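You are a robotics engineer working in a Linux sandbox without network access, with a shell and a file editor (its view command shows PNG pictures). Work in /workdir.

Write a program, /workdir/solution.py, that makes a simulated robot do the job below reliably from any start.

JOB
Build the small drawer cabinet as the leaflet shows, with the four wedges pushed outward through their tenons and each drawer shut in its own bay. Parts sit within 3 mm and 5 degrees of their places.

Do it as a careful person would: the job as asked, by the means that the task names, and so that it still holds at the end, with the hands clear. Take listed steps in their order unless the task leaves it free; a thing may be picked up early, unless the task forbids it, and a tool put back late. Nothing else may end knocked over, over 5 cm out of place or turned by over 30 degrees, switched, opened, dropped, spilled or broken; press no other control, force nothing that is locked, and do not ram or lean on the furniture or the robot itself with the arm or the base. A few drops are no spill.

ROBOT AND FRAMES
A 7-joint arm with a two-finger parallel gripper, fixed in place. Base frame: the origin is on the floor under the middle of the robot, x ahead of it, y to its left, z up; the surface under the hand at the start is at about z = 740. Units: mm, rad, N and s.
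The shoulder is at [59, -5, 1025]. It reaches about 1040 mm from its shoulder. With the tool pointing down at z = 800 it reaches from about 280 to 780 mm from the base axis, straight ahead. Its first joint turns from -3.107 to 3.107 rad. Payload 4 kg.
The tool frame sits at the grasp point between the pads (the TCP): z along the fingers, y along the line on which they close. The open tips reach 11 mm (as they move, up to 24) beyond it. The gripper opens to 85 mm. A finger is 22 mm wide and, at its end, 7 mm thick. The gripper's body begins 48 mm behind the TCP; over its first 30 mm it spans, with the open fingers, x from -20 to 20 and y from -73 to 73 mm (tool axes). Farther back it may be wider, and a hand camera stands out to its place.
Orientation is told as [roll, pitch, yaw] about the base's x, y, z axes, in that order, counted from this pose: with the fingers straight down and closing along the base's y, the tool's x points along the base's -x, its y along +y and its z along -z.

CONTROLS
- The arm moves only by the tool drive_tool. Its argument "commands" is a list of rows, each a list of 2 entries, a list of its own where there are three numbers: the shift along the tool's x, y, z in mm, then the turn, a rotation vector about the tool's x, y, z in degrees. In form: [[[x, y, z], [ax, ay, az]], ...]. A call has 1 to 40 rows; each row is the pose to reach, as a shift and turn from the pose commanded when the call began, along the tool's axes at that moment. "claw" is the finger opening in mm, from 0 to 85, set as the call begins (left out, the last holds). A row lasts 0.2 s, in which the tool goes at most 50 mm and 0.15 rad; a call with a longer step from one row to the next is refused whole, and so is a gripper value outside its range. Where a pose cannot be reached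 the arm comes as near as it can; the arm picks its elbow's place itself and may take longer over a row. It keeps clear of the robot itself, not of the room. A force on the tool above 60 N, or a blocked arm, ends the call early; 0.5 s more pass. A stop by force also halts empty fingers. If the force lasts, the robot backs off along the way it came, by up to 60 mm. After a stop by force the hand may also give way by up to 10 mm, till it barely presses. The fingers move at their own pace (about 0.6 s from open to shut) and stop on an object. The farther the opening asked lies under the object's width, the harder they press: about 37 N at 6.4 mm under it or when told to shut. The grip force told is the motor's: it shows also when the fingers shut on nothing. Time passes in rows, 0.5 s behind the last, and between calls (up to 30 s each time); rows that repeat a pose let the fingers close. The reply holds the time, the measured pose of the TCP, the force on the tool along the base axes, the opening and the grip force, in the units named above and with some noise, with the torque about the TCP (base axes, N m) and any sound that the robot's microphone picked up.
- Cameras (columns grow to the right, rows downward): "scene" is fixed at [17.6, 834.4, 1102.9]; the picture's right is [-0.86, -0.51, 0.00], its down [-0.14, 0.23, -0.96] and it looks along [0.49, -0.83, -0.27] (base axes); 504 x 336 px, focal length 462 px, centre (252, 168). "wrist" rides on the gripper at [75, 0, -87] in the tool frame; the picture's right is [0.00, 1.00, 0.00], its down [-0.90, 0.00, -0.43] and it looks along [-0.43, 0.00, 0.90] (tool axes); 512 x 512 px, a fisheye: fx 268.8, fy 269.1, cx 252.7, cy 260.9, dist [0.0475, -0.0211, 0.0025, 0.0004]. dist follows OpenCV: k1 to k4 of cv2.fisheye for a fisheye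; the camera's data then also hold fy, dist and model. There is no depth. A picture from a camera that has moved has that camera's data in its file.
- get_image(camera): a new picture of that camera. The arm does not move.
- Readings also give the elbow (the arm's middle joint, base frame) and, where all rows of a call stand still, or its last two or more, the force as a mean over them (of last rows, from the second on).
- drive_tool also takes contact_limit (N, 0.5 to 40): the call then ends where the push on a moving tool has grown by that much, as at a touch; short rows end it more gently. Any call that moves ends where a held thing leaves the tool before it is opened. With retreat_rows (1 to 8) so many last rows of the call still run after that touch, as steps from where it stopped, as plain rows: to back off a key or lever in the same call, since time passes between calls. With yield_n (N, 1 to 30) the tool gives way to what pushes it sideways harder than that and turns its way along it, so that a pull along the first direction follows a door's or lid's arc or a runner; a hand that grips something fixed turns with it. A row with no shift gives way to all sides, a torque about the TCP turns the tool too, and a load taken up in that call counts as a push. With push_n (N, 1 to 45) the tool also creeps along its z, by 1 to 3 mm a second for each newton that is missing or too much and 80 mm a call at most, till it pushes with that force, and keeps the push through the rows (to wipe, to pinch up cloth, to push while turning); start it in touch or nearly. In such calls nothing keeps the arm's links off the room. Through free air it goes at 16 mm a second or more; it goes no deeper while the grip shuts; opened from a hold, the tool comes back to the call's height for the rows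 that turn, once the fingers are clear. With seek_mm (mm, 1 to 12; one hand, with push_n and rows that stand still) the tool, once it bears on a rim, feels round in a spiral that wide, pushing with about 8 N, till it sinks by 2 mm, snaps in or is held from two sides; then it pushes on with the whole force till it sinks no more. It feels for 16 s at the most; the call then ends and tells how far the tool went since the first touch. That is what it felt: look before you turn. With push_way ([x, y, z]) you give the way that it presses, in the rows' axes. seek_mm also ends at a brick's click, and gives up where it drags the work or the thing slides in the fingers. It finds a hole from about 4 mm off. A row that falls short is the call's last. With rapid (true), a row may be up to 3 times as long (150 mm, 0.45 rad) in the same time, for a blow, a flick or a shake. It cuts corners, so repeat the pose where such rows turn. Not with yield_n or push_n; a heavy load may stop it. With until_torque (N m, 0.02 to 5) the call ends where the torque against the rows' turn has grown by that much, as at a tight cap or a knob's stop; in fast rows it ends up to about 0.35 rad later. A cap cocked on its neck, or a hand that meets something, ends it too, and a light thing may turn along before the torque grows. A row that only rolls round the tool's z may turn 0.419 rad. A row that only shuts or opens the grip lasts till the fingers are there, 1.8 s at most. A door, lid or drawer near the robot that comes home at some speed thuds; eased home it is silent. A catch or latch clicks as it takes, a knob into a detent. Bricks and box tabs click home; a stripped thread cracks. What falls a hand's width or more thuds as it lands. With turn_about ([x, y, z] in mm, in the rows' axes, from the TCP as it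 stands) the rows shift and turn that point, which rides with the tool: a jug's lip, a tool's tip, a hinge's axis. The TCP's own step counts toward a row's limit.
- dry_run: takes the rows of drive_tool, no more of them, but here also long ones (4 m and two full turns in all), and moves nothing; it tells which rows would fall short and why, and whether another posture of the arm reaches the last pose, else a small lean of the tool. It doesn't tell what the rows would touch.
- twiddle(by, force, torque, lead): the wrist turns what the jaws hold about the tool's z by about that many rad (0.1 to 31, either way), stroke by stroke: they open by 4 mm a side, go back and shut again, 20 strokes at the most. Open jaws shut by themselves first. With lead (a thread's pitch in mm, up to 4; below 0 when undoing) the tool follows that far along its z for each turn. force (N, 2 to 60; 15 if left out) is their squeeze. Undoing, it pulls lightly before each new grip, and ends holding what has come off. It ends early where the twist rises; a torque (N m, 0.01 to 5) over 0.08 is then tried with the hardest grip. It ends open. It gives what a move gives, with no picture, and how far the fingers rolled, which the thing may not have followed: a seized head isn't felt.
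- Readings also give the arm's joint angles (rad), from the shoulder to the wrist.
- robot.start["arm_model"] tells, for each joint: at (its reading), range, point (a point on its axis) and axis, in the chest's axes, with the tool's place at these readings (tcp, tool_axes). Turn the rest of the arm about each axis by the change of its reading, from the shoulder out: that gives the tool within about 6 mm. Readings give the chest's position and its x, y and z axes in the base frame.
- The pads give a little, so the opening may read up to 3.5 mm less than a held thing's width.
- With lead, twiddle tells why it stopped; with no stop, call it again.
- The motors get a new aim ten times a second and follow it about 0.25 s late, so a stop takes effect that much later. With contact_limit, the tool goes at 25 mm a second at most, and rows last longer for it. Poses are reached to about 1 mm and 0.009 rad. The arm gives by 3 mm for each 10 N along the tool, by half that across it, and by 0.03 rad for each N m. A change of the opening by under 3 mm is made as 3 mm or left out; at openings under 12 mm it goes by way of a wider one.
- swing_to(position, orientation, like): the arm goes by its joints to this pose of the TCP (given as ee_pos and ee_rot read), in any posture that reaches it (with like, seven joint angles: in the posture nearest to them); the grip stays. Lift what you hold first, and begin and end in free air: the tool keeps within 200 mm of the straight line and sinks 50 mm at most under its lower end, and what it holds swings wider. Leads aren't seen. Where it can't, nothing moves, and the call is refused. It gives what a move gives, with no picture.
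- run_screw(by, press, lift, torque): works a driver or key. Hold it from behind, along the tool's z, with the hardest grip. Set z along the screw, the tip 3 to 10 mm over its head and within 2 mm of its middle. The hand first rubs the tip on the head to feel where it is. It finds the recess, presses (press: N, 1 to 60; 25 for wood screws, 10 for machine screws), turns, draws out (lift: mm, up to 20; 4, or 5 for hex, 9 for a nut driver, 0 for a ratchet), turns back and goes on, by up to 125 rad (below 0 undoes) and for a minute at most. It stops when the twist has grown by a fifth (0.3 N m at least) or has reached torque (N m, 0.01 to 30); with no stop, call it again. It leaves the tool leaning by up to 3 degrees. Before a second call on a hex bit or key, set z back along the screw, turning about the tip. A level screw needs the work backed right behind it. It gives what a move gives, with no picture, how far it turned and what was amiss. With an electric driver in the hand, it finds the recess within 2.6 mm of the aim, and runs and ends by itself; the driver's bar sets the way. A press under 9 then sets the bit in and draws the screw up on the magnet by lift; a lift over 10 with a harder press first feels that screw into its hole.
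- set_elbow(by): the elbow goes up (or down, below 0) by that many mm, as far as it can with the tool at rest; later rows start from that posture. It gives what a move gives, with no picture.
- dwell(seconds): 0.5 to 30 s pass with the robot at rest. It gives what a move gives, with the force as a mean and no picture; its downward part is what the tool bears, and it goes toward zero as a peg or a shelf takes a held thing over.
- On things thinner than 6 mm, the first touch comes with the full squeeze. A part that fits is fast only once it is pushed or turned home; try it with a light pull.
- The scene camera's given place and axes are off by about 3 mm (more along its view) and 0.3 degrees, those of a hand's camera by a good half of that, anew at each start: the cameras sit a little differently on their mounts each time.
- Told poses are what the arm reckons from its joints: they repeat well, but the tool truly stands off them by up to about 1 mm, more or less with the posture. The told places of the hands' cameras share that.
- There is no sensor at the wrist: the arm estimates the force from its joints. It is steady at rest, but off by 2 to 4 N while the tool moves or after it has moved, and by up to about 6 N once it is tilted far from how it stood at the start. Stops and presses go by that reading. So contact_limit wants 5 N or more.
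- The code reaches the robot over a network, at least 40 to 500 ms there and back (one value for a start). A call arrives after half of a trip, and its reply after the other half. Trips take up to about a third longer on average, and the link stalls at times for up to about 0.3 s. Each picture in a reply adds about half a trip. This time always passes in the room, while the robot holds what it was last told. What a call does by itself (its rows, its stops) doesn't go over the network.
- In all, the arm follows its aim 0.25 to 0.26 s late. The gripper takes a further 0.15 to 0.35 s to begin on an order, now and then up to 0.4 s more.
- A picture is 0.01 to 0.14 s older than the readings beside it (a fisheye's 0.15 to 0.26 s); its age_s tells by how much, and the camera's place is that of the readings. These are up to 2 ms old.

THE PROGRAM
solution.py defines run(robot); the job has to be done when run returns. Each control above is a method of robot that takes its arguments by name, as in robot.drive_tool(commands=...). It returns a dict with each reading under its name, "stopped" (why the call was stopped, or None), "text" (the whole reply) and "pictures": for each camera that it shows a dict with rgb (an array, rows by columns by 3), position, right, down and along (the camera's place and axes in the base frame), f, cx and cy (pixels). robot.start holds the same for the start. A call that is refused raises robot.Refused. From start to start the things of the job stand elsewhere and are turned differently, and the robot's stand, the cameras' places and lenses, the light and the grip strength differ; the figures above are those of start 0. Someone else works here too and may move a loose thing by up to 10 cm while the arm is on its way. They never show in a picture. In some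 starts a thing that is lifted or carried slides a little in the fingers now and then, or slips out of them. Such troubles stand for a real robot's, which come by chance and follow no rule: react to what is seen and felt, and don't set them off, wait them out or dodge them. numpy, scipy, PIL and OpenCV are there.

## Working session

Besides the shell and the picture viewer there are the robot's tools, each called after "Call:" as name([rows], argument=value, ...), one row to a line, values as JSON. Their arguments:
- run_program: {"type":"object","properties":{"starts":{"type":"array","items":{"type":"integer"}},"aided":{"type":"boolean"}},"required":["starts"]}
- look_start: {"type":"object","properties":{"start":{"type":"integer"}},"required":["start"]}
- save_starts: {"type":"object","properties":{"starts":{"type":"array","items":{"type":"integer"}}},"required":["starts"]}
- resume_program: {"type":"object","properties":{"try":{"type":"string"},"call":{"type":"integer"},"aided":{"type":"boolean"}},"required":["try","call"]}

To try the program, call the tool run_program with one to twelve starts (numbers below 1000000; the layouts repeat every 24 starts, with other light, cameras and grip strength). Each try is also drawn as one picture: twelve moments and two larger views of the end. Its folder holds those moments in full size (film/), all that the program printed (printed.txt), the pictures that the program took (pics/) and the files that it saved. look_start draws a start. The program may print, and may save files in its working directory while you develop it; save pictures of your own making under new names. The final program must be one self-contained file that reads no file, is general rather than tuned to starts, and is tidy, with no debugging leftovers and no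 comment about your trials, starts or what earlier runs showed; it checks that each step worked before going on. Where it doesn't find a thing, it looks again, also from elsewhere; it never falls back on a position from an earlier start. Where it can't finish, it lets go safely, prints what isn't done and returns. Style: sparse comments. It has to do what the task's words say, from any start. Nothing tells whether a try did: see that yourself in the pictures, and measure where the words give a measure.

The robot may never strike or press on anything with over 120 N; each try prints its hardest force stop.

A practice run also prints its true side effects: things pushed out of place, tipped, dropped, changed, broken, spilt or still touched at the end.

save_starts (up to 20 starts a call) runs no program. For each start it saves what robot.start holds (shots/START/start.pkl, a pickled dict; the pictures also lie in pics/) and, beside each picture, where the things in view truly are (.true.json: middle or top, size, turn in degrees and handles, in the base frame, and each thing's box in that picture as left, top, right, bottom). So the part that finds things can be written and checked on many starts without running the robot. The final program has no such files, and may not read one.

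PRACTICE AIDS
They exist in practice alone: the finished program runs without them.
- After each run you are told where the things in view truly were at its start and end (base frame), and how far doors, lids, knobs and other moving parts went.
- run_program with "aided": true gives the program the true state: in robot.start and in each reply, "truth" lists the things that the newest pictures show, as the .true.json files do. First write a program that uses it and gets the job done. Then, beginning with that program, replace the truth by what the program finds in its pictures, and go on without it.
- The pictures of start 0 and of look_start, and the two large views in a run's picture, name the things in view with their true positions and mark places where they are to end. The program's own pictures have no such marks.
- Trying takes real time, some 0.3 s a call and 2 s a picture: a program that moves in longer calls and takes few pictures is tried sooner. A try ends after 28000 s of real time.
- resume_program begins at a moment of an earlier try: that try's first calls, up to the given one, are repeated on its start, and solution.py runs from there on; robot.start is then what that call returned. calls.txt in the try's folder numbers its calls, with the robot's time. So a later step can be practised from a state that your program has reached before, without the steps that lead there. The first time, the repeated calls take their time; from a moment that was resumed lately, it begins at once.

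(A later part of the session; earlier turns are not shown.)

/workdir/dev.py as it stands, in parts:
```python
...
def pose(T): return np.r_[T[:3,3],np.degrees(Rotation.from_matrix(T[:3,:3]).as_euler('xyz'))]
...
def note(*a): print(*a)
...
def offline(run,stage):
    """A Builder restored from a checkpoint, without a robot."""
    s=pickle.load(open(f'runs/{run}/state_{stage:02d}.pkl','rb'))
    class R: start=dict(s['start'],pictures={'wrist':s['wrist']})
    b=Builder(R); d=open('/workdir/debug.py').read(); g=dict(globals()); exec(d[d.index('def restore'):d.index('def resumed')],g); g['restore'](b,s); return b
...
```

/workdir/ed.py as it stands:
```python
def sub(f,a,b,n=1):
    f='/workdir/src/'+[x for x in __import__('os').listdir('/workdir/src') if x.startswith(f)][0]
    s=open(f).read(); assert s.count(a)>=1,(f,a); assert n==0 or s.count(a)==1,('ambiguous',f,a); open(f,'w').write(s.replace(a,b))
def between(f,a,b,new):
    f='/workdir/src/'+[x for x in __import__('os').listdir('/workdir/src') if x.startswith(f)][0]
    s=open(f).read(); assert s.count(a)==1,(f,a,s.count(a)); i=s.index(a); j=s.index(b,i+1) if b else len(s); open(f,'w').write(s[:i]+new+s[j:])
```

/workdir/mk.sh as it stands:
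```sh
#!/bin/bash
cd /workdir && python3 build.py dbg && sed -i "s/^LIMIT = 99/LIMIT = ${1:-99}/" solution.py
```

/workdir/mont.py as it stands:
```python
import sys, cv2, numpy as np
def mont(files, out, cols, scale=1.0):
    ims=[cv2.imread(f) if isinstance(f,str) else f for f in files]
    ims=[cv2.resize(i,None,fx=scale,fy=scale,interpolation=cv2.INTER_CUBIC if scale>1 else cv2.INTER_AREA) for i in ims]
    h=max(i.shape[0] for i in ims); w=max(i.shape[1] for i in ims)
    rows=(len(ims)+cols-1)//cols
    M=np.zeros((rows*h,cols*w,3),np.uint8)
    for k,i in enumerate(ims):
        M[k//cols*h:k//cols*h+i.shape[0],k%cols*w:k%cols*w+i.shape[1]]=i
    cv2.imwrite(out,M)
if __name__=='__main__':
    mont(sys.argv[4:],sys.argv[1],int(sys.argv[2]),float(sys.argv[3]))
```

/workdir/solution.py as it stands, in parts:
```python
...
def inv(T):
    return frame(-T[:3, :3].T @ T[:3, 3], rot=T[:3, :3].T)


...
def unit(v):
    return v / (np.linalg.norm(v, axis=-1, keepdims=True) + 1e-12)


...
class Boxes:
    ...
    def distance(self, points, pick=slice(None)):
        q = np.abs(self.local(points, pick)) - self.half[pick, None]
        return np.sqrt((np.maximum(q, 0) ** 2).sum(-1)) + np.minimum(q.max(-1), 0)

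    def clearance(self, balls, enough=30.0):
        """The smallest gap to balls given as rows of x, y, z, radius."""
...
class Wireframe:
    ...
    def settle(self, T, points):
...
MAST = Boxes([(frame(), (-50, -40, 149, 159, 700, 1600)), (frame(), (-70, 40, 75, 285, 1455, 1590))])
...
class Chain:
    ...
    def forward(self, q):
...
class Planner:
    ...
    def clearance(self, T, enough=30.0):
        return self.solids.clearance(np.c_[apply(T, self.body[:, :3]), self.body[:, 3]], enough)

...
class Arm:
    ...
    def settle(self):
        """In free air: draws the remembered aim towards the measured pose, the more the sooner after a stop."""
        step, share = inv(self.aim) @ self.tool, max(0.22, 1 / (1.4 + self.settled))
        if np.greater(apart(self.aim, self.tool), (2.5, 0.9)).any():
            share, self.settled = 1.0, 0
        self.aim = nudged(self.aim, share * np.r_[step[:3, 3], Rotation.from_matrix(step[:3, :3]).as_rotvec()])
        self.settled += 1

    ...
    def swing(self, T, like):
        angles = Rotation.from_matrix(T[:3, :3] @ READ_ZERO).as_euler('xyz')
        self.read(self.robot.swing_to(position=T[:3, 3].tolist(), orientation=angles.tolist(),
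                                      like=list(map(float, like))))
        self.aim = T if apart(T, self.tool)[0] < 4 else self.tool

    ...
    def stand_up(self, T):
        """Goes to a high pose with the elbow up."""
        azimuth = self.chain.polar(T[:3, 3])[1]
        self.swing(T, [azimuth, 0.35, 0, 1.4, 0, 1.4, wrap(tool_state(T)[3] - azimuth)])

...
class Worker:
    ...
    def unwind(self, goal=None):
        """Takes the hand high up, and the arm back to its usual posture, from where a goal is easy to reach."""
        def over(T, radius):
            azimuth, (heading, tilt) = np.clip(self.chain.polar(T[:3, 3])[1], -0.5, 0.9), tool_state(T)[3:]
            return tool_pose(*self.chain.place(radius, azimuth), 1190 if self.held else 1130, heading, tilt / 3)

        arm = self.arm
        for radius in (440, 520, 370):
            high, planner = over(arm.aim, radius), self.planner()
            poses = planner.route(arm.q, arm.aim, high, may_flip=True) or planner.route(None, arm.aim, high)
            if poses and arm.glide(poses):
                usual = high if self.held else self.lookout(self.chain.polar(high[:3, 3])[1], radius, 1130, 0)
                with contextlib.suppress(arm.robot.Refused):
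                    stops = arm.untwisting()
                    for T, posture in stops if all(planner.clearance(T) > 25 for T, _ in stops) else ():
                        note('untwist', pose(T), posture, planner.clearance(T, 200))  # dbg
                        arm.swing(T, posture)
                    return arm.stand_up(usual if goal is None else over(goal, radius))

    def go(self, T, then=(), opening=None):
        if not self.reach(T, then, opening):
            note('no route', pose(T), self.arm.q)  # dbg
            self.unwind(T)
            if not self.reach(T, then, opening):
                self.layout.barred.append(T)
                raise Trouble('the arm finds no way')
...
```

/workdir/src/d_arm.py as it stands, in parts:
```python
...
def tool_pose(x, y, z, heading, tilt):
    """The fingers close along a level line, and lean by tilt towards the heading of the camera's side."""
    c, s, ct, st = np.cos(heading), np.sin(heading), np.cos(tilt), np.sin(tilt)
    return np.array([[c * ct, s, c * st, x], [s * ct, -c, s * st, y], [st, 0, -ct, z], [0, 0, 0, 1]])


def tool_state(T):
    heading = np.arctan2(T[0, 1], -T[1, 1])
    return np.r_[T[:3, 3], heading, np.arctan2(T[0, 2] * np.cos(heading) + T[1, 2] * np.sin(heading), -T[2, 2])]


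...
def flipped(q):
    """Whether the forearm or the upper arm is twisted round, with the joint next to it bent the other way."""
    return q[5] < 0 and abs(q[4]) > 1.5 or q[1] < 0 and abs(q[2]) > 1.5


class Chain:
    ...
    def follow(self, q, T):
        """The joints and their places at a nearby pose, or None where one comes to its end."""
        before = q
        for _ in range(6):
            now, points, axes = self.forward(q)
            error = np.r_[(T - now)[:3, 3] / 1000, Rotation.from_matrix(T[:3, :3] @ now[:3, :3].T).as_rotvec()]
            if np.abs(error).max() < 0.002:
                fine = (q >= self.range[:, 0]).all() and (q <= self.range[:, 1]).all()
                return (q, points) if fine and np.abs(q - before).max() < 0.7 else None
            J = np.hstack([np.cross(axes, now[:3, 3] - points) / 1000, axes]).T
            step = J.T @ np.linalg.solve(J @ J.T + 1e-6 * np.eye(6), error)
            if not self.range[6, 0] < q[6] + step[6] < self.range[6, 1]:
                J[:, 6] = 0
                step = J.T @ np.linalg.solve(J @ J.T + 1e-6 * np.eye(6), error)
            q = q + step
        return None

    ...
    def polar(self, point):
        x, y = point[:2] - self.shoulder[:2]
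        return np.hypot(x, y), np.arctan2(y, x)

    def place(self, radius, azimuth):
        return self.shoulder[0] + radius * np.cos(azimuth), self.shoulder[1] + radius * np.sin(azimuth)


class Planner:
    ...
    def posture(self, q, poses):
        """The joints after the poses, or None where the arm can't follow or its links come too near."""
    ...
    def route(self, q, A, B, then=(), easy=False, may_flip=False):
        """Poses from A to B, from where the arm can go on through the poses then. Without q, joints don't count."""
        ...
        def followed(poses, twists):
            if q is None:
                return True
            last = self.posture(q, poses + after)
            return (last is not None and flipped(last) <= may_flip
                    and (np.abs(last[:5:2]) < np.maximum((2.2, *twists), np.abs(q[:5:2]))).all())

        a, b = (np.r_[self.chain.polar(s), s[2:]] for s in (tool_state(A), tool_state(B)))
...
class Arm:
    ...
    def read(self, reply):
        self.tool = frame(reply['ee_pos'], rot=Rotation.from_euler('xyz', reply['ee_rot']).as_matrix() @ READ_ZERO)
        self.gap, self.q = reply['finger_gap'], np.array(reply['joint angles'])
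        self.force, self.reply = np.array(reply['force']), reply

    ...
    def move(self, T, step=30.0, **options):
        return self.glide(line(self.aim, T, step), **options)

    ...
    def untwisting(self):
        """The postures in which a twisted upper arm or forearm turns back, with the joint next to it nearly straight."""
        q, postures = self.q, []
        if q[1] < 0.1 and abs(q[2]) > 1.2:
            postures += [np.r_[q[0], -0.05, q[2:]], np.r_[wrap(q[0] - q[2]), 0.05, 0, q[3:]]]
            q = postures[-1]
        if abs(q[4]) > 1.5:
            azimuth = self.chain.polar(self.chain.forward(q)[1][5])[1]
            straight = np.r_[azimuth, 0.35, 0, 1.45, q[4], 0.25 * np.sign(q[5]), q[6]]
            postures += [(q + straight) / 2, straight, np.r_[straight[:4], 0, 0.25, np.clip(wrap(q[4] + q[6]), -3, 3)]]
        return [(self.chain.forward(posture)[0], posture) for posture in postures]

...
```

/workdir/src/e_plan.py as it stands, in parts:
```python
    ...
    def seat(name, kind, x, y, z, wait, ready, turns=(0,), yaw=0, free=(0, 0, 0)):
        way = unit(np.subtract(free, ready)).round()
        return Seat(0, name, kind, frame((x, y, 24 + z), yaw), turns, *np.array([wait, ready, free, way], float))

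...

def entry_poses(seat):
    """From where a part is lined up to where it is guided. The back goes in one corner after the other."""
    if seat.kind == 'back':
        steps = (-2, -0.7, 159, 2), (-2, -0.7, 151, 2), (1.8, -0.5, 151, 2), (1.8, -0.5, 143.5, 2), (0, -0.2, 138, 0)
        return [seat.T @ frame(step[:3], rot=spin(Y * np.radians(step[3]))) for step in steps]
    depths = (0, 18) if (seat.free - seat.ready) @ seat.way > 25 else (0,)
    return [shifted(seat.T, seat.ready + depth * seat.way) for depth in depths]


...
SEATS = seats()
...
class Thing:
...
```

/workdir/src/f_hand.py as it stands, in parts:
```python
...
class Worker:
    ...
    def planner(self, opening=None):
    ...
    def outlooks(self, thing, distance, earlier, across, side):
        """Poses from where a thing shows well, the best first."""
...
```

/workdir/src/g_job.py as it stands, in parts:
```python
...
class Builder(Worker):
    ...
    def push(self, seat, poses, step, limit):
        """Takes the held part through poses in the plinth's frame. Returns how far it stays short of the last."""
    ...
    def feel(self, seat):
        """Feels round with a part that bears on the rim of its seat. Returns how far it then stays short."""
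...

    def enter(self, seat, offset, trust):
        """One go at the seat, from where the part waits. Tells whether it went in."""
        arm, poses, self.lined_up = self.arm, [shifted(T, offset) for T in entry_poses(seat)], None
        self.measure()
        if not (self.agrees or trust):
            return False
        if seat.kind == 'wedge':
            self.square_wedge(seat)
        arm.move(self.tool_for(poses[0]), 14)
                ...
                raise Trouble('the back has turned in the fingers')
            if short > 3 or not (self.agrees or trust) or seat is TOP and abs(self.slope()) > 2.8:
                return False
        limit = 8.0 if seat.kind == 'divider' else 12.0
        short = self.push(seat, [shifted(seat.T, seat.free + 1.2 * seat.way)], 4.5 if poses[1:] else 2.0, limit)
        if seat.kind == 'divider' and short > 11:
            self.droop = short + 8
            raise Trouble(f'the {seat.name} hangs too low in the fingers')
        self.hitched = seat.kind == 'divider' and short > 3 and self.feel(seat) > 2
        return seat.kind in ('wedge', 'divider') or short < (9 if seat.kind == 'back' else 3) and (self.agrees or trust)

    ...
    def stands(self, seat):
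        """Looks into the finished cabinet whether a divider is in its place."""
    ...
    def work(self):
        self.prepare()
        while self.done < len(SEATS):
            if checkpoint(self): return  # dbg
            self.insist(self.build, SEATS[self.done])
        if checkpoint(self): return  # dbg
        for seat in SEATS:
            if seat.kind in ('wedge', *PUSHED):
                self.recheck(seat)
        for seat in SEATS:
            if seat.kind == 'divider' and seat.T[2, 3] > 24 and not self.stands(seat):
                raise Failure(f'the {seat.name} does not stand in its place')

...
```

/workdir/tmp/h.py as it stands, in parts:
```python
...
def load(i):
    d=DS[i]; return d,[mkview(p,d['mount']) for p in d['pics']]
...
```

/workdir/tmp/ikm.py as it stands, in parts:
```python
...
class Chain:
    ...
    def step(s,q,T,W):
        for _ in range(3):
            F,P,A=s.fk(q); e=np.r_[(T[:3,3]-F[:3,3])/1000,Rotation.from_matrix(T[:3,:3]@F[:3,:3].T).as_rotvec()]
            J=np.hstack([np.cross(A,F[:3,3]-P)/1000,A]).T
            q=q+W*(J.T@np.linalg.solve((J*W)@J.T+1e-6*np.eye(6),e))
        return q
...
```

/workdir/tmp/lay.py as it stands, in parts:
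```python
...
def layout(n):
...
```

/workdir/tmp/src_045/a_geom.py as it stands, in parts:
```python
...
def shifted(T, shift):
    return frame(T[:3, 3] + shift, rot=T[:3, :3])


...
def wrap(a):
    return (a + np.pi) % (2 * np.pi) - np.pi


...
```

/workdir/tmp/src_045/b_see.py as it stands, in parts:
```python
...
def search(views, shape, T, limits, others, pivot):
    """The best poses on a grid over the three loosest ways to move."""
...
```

```bash
cd /workdir && cp -r src tmp/src_050 && ./r - <<'E'
from ed import *
sub('d', """        before = q
        for _ in range(6):""", """        before, low, high = q, np.minimum(self.range[:, 0], q), np.maximum(self.range[:, 1], q)
        for _ in range(6):""")
sub('d', """                fine = (q >= self.range[:, 0]).all() and (q <= self.range[:, 1]).all()
""", """                fine = (q >= low).all() and (q <= high).all()
""")
sub('d', "            if not self.range[6, 0] < q[6] + step[6] < self.range[6, 1]:", "            if not low[6] < q[6] + step[6] < high[6]:")
sub('d', """            last = self.posture(q, poses + after)
            return (last is not None and flipped(last) <= may_flip
                    and (np.abs(last[:5:2]) < np.maximum((2.2, *twists), np.abs(q[:5:2]))).all())
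""", """            last, most = self.posture(q, poses + after), np.maximum((2.2, *twists, 3.0 if easy else np.pi), np.abs(q[::2]))
            return last is not None and flipped(last) <= may_flip and (np.abs(last[::2]) <= most).all()
""")
sub('d', "np.clip(wrap(q[4] + q[6]), -3, 3)", "np.clip(q[4] + q[6], -2.9, 2.9)")
sub('g', """    def enter(self, seat, offset, trust):""", """    def probe(self, seat):
        \"\"\"Like feel, on a shelf that would be dragged along: the part is lifted to try it to each side.\"\"\"
        for x in (0.9, -0.9, 1.8, -1.8, 0):
            self.arm.move(shifted(self.arm.aim, 5 * Z), 5)
            short = self.push(seat, [shifted(seat.T, (x, 0, z)) for z in (8, -1.2)], 2.0, 8.0) - 1.2
            note('PROBED', x, short)  # dbg
            if short < 1.8:
                break
        return short

    def enter(self, seat, offset, trust):""")
sub('g', """        self.hitched = seat.kind == 'divider' and short > 3 and self.feel(seat) > 2
""", """        search = self.probe if on_shelf(seat) else self.feel
        self.hitched = seat.kind == 'divider' and short > 3 and search(seat) > 2
""")
sub('g', """            if seat.kind == 'divider' and seat.T[2, 3] > 24 and not self.stands(seat):""", """            if on_shelf(seat) and not self.stands(seat):""")
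sub('e', """def entry_poses(seat):""", """def on_shelf(seat):
    return seat.kind == 'divider' and seat.T[2, 3] > 24


def entry_poses(seat):""")
E
sed -n '/^def offline/,/^def [a-z]*(/p' dev.py | head -40; cat rs.sh; ls runs/050_start79/state*; grep -n CHECKPOINT runs/050_start73/notes.txt
```

```text
def offline(run,stage):
    """A Builder restored from a checkpoint, without a robot."""
    s=pickle.load(open(f'runs/{run}/state_{stage:02d}.pkl','rb'))
    class R: start=dict(s['start'],pictures={'wrist':s['wrist']})
    b=Builder(R); d=open('/workdir/debug.py').read(); g=dict(globals()); exec(d[d.index('def restore'):d.index('def resumed')],g); g['restore'](b,s); return b
def surveyed(run):
#!/bin/bash
# rs.sh run stage [limit]: build a solution that resumes from a saved state
cd /workdir && ./mk.sh ${3:-99} && python3 - <<P
import base64
open('solution.py','a').write("import base64\nSTATE = pickle.loads(base64.b64decode(%r))\n" % base64.b64encode(open('runs/$1/state_%02d.pkl' % $2,'rb').read()))
P
grep "CHECKPOINT $2 " runs/$1/notes.txt
runs/050_start79/state_00.pkl
runs/050_start79/state_01.pkl
runs/050_start79/state_02.pkl
runs/050_start79/state_03.pkl
runs/050_start79/state_04.pkl
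runs/050_start79/state_05.pkl
runs/050_start79/state_06.pkl
runs/050_start79/state_07.pkl
runs/050_start79/state_08.pkl
runs/050_start79/state_09.pkl
runs/050_start79/state_10.pkl
runs/050_start79/state_11.pkl
runs/050_start79/state_12.pkl
runs/050_start79/state_13.pkl
runs/050_start79/state_14.pkl
runs/050_start79/state_15.pkl
runs/050_start79/state_16.pkl
runs/050_start79/state_17.pkl
42:[24 50] CHECKPOINT 0 calls 23
74:[60 141] CHECKPOINT 1 calls 59
92:[80 198] CHECKPOINT 2 calls 79
120:[107 268] CHECKPOINT 3 calls 106
150:[129 325] CHECKPOINT 4 calls 128
172:[149 379] CHECKPOINT 5 calls 148
211:[204 514] CHECKPOINT 6 calls 203
231:[223 558] CHECKPOINT 7 calls 222
290:[291 754] CHECKPOINT 8 calls 290
```

```bash
cd /workdir && ./r - <<'E'
from dev import *
b=offline('050_start79',17)
L=pickle.load(open('runs/050_start79/log.pkl','rb'))
for k in (508,515):
    b.arm.read(L[k][2]); b.arm.aim=b.arm.tool
    arm=b.arm
    az=np.clip(b.chain.polar(arm.aim[:3,3])[1],-0.5,0.9); h,t=tool_state(arm.aim)[3:]
    for radius in (440,520):
        high=tool_pose(*b.chain.place(radius,az),1130,h,t/3)
        t0=time.time(); p=b.planner().route(arm.q,arm.aim,high,may_flip=True)
        print(k,radius,p and len(p),p and b.planner().posture(arm.q,p),time.time()-t0)
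    th=Thing('shelf',b.layout.cabinet.T@SEATS[7].T)
    for T in b.outlooks(th,250,(),None,b.layout.cabinet.T[:3,:3]@(0,-0.6,0.8))[:5]:
        t0=time.time(); p=b.planner().route(arm.q,arm.aim,T,easy=True)
        print('  out',tool_state(T),p and len(p),p and b.planner().posture(arm.q,p),time.time()-t0)
E
./rs.sh 050_start73 8 9
```

```text
508 440 50 [ 0.89  0.21 -0.29  1.41  0.39  1.44 -1.33] 0.6048660278320312
508 520 50 [ 1.06  0.39 -0.03  1.15  0.33  1.48 -1.22] 0.645270824432373
  out [156.6  333.19 966.83  -0.12   0.7 ] None None 1.7965984344482422
  out [ 115.01  338.18 1029.59   -0.12    0.7 ] None None 1.6229808330535889
  out [134.52 335.84 918.59  -0.12   1.01] None None 1.5968616008758545
  out [183.78 401.02 966.83  -0.64   0.7 ] None None 1.6501977443695068
  out [ 197.09  328.34 1009.42   -0.12    0.35] None None 1.836116075515747
515 440 None None 4.46928071975708
515 520 None None 4.598681926727295
  out [156.6  333.19 966.83  -0.12   0.7 ] None None 1.572704553604126
  out [ 115.01  338.18 1029.59   -0.12    0.7 ] None None 1.6412286758422852
  out [134.52 335.84 918.59  -0.12   1.01] None None 1.623504638671875
  out [183.78 401.02 966.83  -0.64   0.7 ] None None 1.3952996730804443
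  out [ 197.09  328.34 1009.42   -0.12    0.35] None None 1.77457857131958
2917 lines
[291 754] CHECKPOINT 8 calls 290
```

Call:
resume_program(try="050_start73", call=290)

```text
start 73: the program ran to its end; ended at 862 s after 55 calls; force stops 0; side effects: none; picture: runs/051_start73/film.png
truly, at the start (base frame, mm): cabinet plinth middle [546.0, 126.0, 752.0], turned -44.0 degrees; left cabinet side middle [277.0, 464.0, 850.0], turned -45.0 degrees; right cabinet side middle [312.0, 429.0, 850.0], turned -45.0 degrees; white back panel middle [620.0, 224.0, 822.0], turned -45.0 degrees; brown divider middle [349.0, 392.0, 775.0], turned -45.0 degrees; brown divider middle [380.0, 361.0, 775.0], turned -45.0 degrees; brown divider middle [411.0, 330.0, 775.0], turned -45.0 degrees; brown divider middle [443.0, 298.0, 775.0], turned -45.0 degrees; lipped shelf middle [685.0, -150.0, 751.0], turned -40.0 degrees; lipped shelf middle [736.0, -54.0, 751.0], turned -45.0 degrees; crested top board middle [833.0, 27.0, 769.0], turned -45.0 degrees; dark wedge middle [388.0, 212.0, 748.0], turned 125.0 degrees; dark wedge middle [443.0, 83.0, 748.0], turned -60.0 degrees; dark wedge middle [479.0, 14.0, 748.0], turned 48.0 degrees; dark wedge middle [560.0, -66.0, 748.0], turned -145.0 degrees; blue drawer middle [176.0, 436.0, 760.0], turned -134.0 degrees
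truly, at the end (base frame, mm): cabinet plinth middle [580.0, 153.0, 752.0], turned -48.0 degrees; left cabinet side middle [509.0, 231.0, 851.0], turned -48.0 degrees; right cabinet side middle [651.0, 75.0, 851.0], turned -47.0 degrees; white back panel middle [607.0, 179.0, 840.0], turned -48.0 degrees; brown divider middle [579.0, 151.0, 891.0], turned -48.0 degrees; lipped shelf middle [576.0, 148.0, 873.0], turned -47.0 degrees; lipped shelf middle [576.0, 148.0, 818.0], turned -47.0 degrees; crested top board middle [833.0, 27.0, 769.0], turned -45.0 degrees; dark wedge middle [388.0, 212.0, 748.0], turned 125.0 degrees; dark wedge middle [531.0, -29.0, 748.0], turned -165.0 degrees; dark wedge middle [479.0, 14.0, 748.0], turned 48.0 degrees; dark wedge middle [560.0, -66.0, 748.0], turned -145.0 degrees; blue drawer middle [176.0, 436.0, 760.0], turned -134.0 degrees; red drawer middle [657.0, 376.0, 760.0], turned 8.0 degrees; yellow drawer middle [283.0, 228.0, 760.0], turned -46.0 degrees
```

```bash
cd /workdir; cut -c1-170 runs/051_start73/notes.txt
```

```text
[1 754] CHECKPOINT 8 calls 0
[2 757] elbow 38 9 [-1.26  0.49 -1.24  2.18 -0.28  0.37  1.21] [-0.98  0.3  -0.79  2.18 -0.84  0.53  1.75] [ 0.13 -0.36 -0.23  0.06  0.03 -0.1 ]
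[4 760] follow divider 0.77 56 [-1.63 -0.99 -0.02  0.03 -0.11  0.07] 
[4 760] follow blue drawer 0.85 210 [ 0.09 -0.69  0.    0.    0.   -0.11] 
[4 760] follow wedge 0.81 72 [ 0.56 -0.2   0.    0.    0.   -0.39] 
[4 760] == upper divider [348.9  392.06 793.48   0.79   0.  ] 22 0
[6 763] follow divider 0.77 80 [ 0.14 -0.25 -0.01  0.07  0.06 -0.13] 
[8 768] gripped divider gap 8.9 off [-0.17  0.43  0.17  0.05 -0.1  -0.12] F [-0.4  0.6  2.7]
[9 770] room 13.821540777929822
[9 770] route 22 True
[11 776] held divider 0.56 0.57 92 [-0.11  1.4   0.   -0.    0.02  0.05] [-0.12  1.56  0.   -0.    0.02  0.05]  nominal 
[11 776] cabinet 0.51 0.51 887 [-0.35  1.16  0.83 -0.08] [-0.35  1.17 -0.09] 
[13 778] held divider 0.48 0.49 70 [-0.12  1.37 -0.   -0.    0.    0.05] [-0.13  1.72 -0.   -0.    0.01  0.05]  nominal 
[13 778] cabinet 0.54 0.54 871 [-0.31  1.25  0.84 -0.01] [-0.33  1.26 -0.01] 
[14 780] ready upper divider [-0.16  0.12  0.47 -0.11 -0.01 -0.01] F [-0.1 -0.1  1.9]
[15 784] stop stopped in row 13: the force on the tool changed by as much as was asked; the commanded pose now lies on the row's line, as far along as the tool got off 4.
[16 784] held divider 0.59 0.6 58 [-0.08  1.42  0.    0.    0.    0.03] [-0.08  1.5   0.    0.   -0.    0.03]  nominal 
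[16 784] cabinet 0.58 0.58 788 [-0.17  1.1   0.8  -0.01] [-0.17  1.11 -0.01] 
[16 784] pushed False F [-0.6  0.   1.5] missing [-1.3  -1.03 -4.64] lean [ 0.05 -0.07 -0.  ] 
[18 788] stop stopped in row 7: the force on the tool changed by as much as was asked; the commanded pose now lies on the row's line, as far along as the tool got off 4.9
[19 788] held divider 0.59 0.6 58 [-0.08  1.44  0.    0.   -0.    0.03] [-0.08  1.56  0.    0.   -0.    0.03]  nominal 
[19 788] cabinet 0.53 0.54 796 [0.13 1.06 0.9  0.02] [0.16 1.07 0.01] 
[19 788] pushed False F [-0.4  1.   2. ] missing [-0.7  -0.11 -4.52] lean [0.33 0.07 0.01] 
[19 788] PROBED 0.9 3.3231670950808647
[21 792] stop stopped in row 7: the force on the tool changed by as much as was asked; the commanded pose now lies on the row's line, as far along as the tool got off 4.9
[22 792] held divider 0.61 0.61 58 [-0.09  1.46 -0.   -0.   -0.    0.03] [-0.09  1.55 -0.   -0.   -0.    0.03]  nominal 
[22 792] cabinet 0.55 0.56 791 [ 0.    0.98  1.   -0.06] [ 0.03  0.99 -0.06] 
[22 792] pushed False F [0.4 1.4 2.9] missing [-1.71 -0.06 -4.3 ] lean [0.33 0.07 0.01] 
[22 792] PROBED -0.9 3.0991361890730813
[24 797] stop stopped in row 7: the force on the tool changed by as much as was asked; the commanded pose now lies on the row's line, as far along as the tool got off 9.1
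[25 797] held divider 0.57 0.57 62 [-0.11  1.48  0.    0.    0.    0.04] [-0.1   1.66  0.    0.    0.    0.04]  nominal 
[25 797] cabinet 0.56 0.56 819 [ 0.31  1.    1.06 -0.08] [ 0.39  1.01 -0.1 ] 
[25 797] pushed False F [-0.5  1.3  1.2] missing [-1.83 -0.38 -8.25] lean [0.33 0.07 0.01] 
[25 797] PROBED 1.8 7.054751312695887
[28 801] held divider 0.6 0.61 58 [-0.08  1.45  0.    0.    0.    0.03] [-0.08  1.54  0.    0.   -0.    0.03]  nominal 
[28 801] cabinet 0.55 0.55 787 [ 0.29  1.16  1.   -0.  ] [ 0.34  1.18 -0.02] 
[28 801] pushed True F [-1.8  1.2  7.9] missing [-2.46 -0.18 -4.33] lean [0.33 0.07 0.01] 
[28 801] PROBED -1.8 3.1278636351441973
[30 806] stop stopped in row 9: the force on the tool changed by as much as was asked; the commanded pose now lies on the row's line, as far along as the tool got off 4.7
[31 806] held divider 0.59 0.6 58 [-0.08  1.45  0.    0.   -0.    0.03] [-0.08  1.56  0.    0.   -0.    0.03]  nominal 
[31 806] cabinet 0.56 0.56 793 [ 0.52  1.16  0.88 -0.04] [ 0.59  1.17 -0.06] 
[31 806] pushed False F [0.1 0.1 0.6] missing [-1.3  -0.04 -4.23] lean [0.43 0.16 0.02] 
[31 806] PROBED 0 3.028914888874172
[35 814] overlook 0.57 887 [ 0.45  0.41 -0.03] 
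[35 814] seated upper divider 0.72 0.74 132 [ 0.88 -0.24 -0.76 -0.09  0.26  0.09] [ 0.96 -0.58 -0.81 -0.55  0.21  0.31] 
[37 822] overlook 0.58 614 [ 0.57 -0.27  0.01] 
[37 822] seated upper divider 0.75 0.69 109 [ 0.79 -0.08 -0.42 -0.03  0.13  0.13] [ 1.29 -0.77  0.   -1.1  -0.19  0.59] 
[37 822] REDO
[39 827] follow divider 0.73 60 [ 0.5  -1.04  0.    0.    0.    0.01] 
[41 832] gripped divider gap 8.9 off [-0.14 -0.34  0.49  0.    0.11 -0.24] F [0.7 1.  2.8]
[43 835] room 13.493315121049687
[43 835] route 22 True
[45 837] held divider 0.59 0.59 84 [-0.15  0.04  0.   -0.   -0.05  0.01] [-0.15  0.05  0.   -0.   -0.05  0.01]  nominal 
[45 837] cabinet 0.53 0.53 876 [-0.39  0.85  1.26 -0.11] [-0.42  0.86 -0.11] 
[47 839] held divider 0.64 0.64 64 [-0.2  -0.17  0.    0.   -0.01  0.01] [-0.2  -0.18  0.    0.   -0.01  0.01]  nominal 
[47 839] cabinet 0.58 0.58 864 [-0.39  1.08  1.34 -0.09] [-0.4   1.09 -0.1 ] 
[48 841] ready upper divider [-0.27 -0.39  0.24 -0.01 -0.11  0.1 ] F [-3.1 -1.6  1.9]
[50 845] held divider 0.66 0.66 48 [-0.16 -0.    0.   -0.   -0.    0.02] [-0.16 -0.    0.   -0.   -0.    0.02]  nominal 
[50 845] cabinet 0.54 0.54 753 [-0.39  1.25  1.24 -0.06] [-0.47  1.29 -0.04] 
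[50 845] pushed True F [-2.  -0.4  3.6] missing [-0.3   0.19 -0.18] lean [-0.06 -0.06  0.  ] 
[54 853] overlook 0.59 896 [-0.19  0.37 -0.02] 
[54 853] seated upper divider 0.68 0.7 140 [ 0.61  0.55 -0.4  -0.25  0.17  0.08] [ 0.88 -0.03  0.22 -1.28  0.33  0.52] 
[54 853] CHECKPOINT 9 calls 53
[56 862] wall 163 cpu 11
```

```bash
cd /workdir && ./r - <<'E'
from ed import *
between('g', "    def probe(self, seat):", "    def enter(self", '''    def probe(self, seat):
        """Like feel, on a shelf that would be dragged along: the part is lifted to try it to each side."""
        for x in (0.9, -0.9, 1.8, -1.8, 0):
            self.arm.move(shifted(self.arm.aim, 6.5 * Z), 4)
            self.arm.settle()
            height = (inv(self.site) @ self.arm.aim @ self.hold - seat.T)[2, 3]
            short = self.push(seat, [shifted(seat.T, (x, 0, z)) for z in (height, -1.2)], 2.0, 8.0) - 1.2
            note('PROBED', x, short)  # dbg
            if short < 1.8:
                break
        return short

''')
sub('f', """                    return arm.stand_up(usual if goal is None else over(goal, radius))
""", """                    return arm.stand_up(usual if goal is None else over(goal, radius))
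        upright = np.r_[np.clip(arm.q[0], -0.5, 0.9), 0.25, 0, 1.3, 0, 1.4, 0.9 * arm.q[6]]
        way = [self.chain.forward(q)[0] for q in np.linspace(arm.q, upright, 25)]
        if min(map(planner.clearance, way[1:])) > min(25, planner.clearance(way[0]) - 1):
            note('by joints', arm.q)  # dbg
            with contextlib.suppress(arm.robot.Refused):
                arm.swing(way[-1], upright)
""")
E
./r - <<'E'
from dev import *
b=offline('050_start79',17)
L=pickle.load(open('runs/050_start79/log.pkl','rb'))
for k in (508,515,560):
    b.arm.read(L[k][2]); b.arm.aim=b.arm.tool
    arm=b.arm; planner=b.planner()
    upright = np.r_[np.clip(arm.q[0], -0.5, 0.9), 0.25, 0, 1.3, 0, 1.4, 0.9 * arm.q[6]]
    way = [b.chain.forward(q)[0] for q in np.linspace(arm.q, upright, 25)]
    print(np.round([planner.clearance(T,200) for T in way]), pose(way[-1]))
    P=np.array([T[:3,3] for T in way]); d=unit(P[-1]-P[0]); print(np.linalg.norm(np.cross(P-P[0],d),axis=1).max(), P[:,2].min()-P[0,2])
    print([round(MAST.distance(b.chain.forward(q)[1][2:6]).min()) for q in np.linspace(arm.q, upright, 9)])
E
cat build.py; python3 build.py final; wc solution.py; grep -n -E "dbg|note\(|versus|dump\(|pickle|open\(|traceback" solution.py; python3 -m pyflakes solution.py 2>&1 | head; awk 'length>120' solution.py | wc -l; awk '{print length}' solution.py | sort -n | tail -3
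```

```text
[ 99.  86.  74.  62.  51.  41.  33.  26.  20.  16.  11.   8.   6.   5.  12.  22.  27.  21.  18.  29.  47.  67.  90. 116. 146.] [ 355.51  374.95 1135.02  175.82   10.16 -150.96]
49.874141567646525 0.0
[139, 147, 154, 160, 160, 146, 130, 113, 92]
[ 72.  59.  47.  36.  28.  22.  17.  14.  12.  12.  11.  10.  11.  14.  19.  26.  32.  27.  23.  28.  43.  63.  86. 114. 146.] [ 355.51  374.95 1135.02  175.81   10.15 -151.01]
69.31214754119728 0.0
[176, 178, 179, 179, 179, 162, 140, 117, 92]
[ 42.  34.  28.  23.  21.  20.  20.  21.  21.  22.  23.  24.  25.  27.  29.  34.  40.  37.  32.  33.  45.  64.  86. 114. 146.] [ 355.51  374.95 1135.02  175.85   10.17 -150.75]
61.98630376443684 0.0
[166, 202, 198, 194, 190, 166, 141, 116, 92]
import sys,glob,re
mode=sys.argv[1]; extra=sys.argv[2:]
s=''.join(open(f).read() for f in sorted(glob.glob('/workdir/src/*.py')))
for f in extra: s+=open(f).read()
if mode=='final': s=''.join(l for l in s.splitlines(True) if not l.rstrip().endswith('# dbg'))
else: s+=open('/workdir/debug.py').read()
compile(s,'solution.py','exec'); open('/workdir/solution.py','w').write(s); print(len(s.splitlines()),'lines')
2758 lines
  2758  17957 143576 solution.py
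python3.13: No module named pyflakes
24
127
127
132
```

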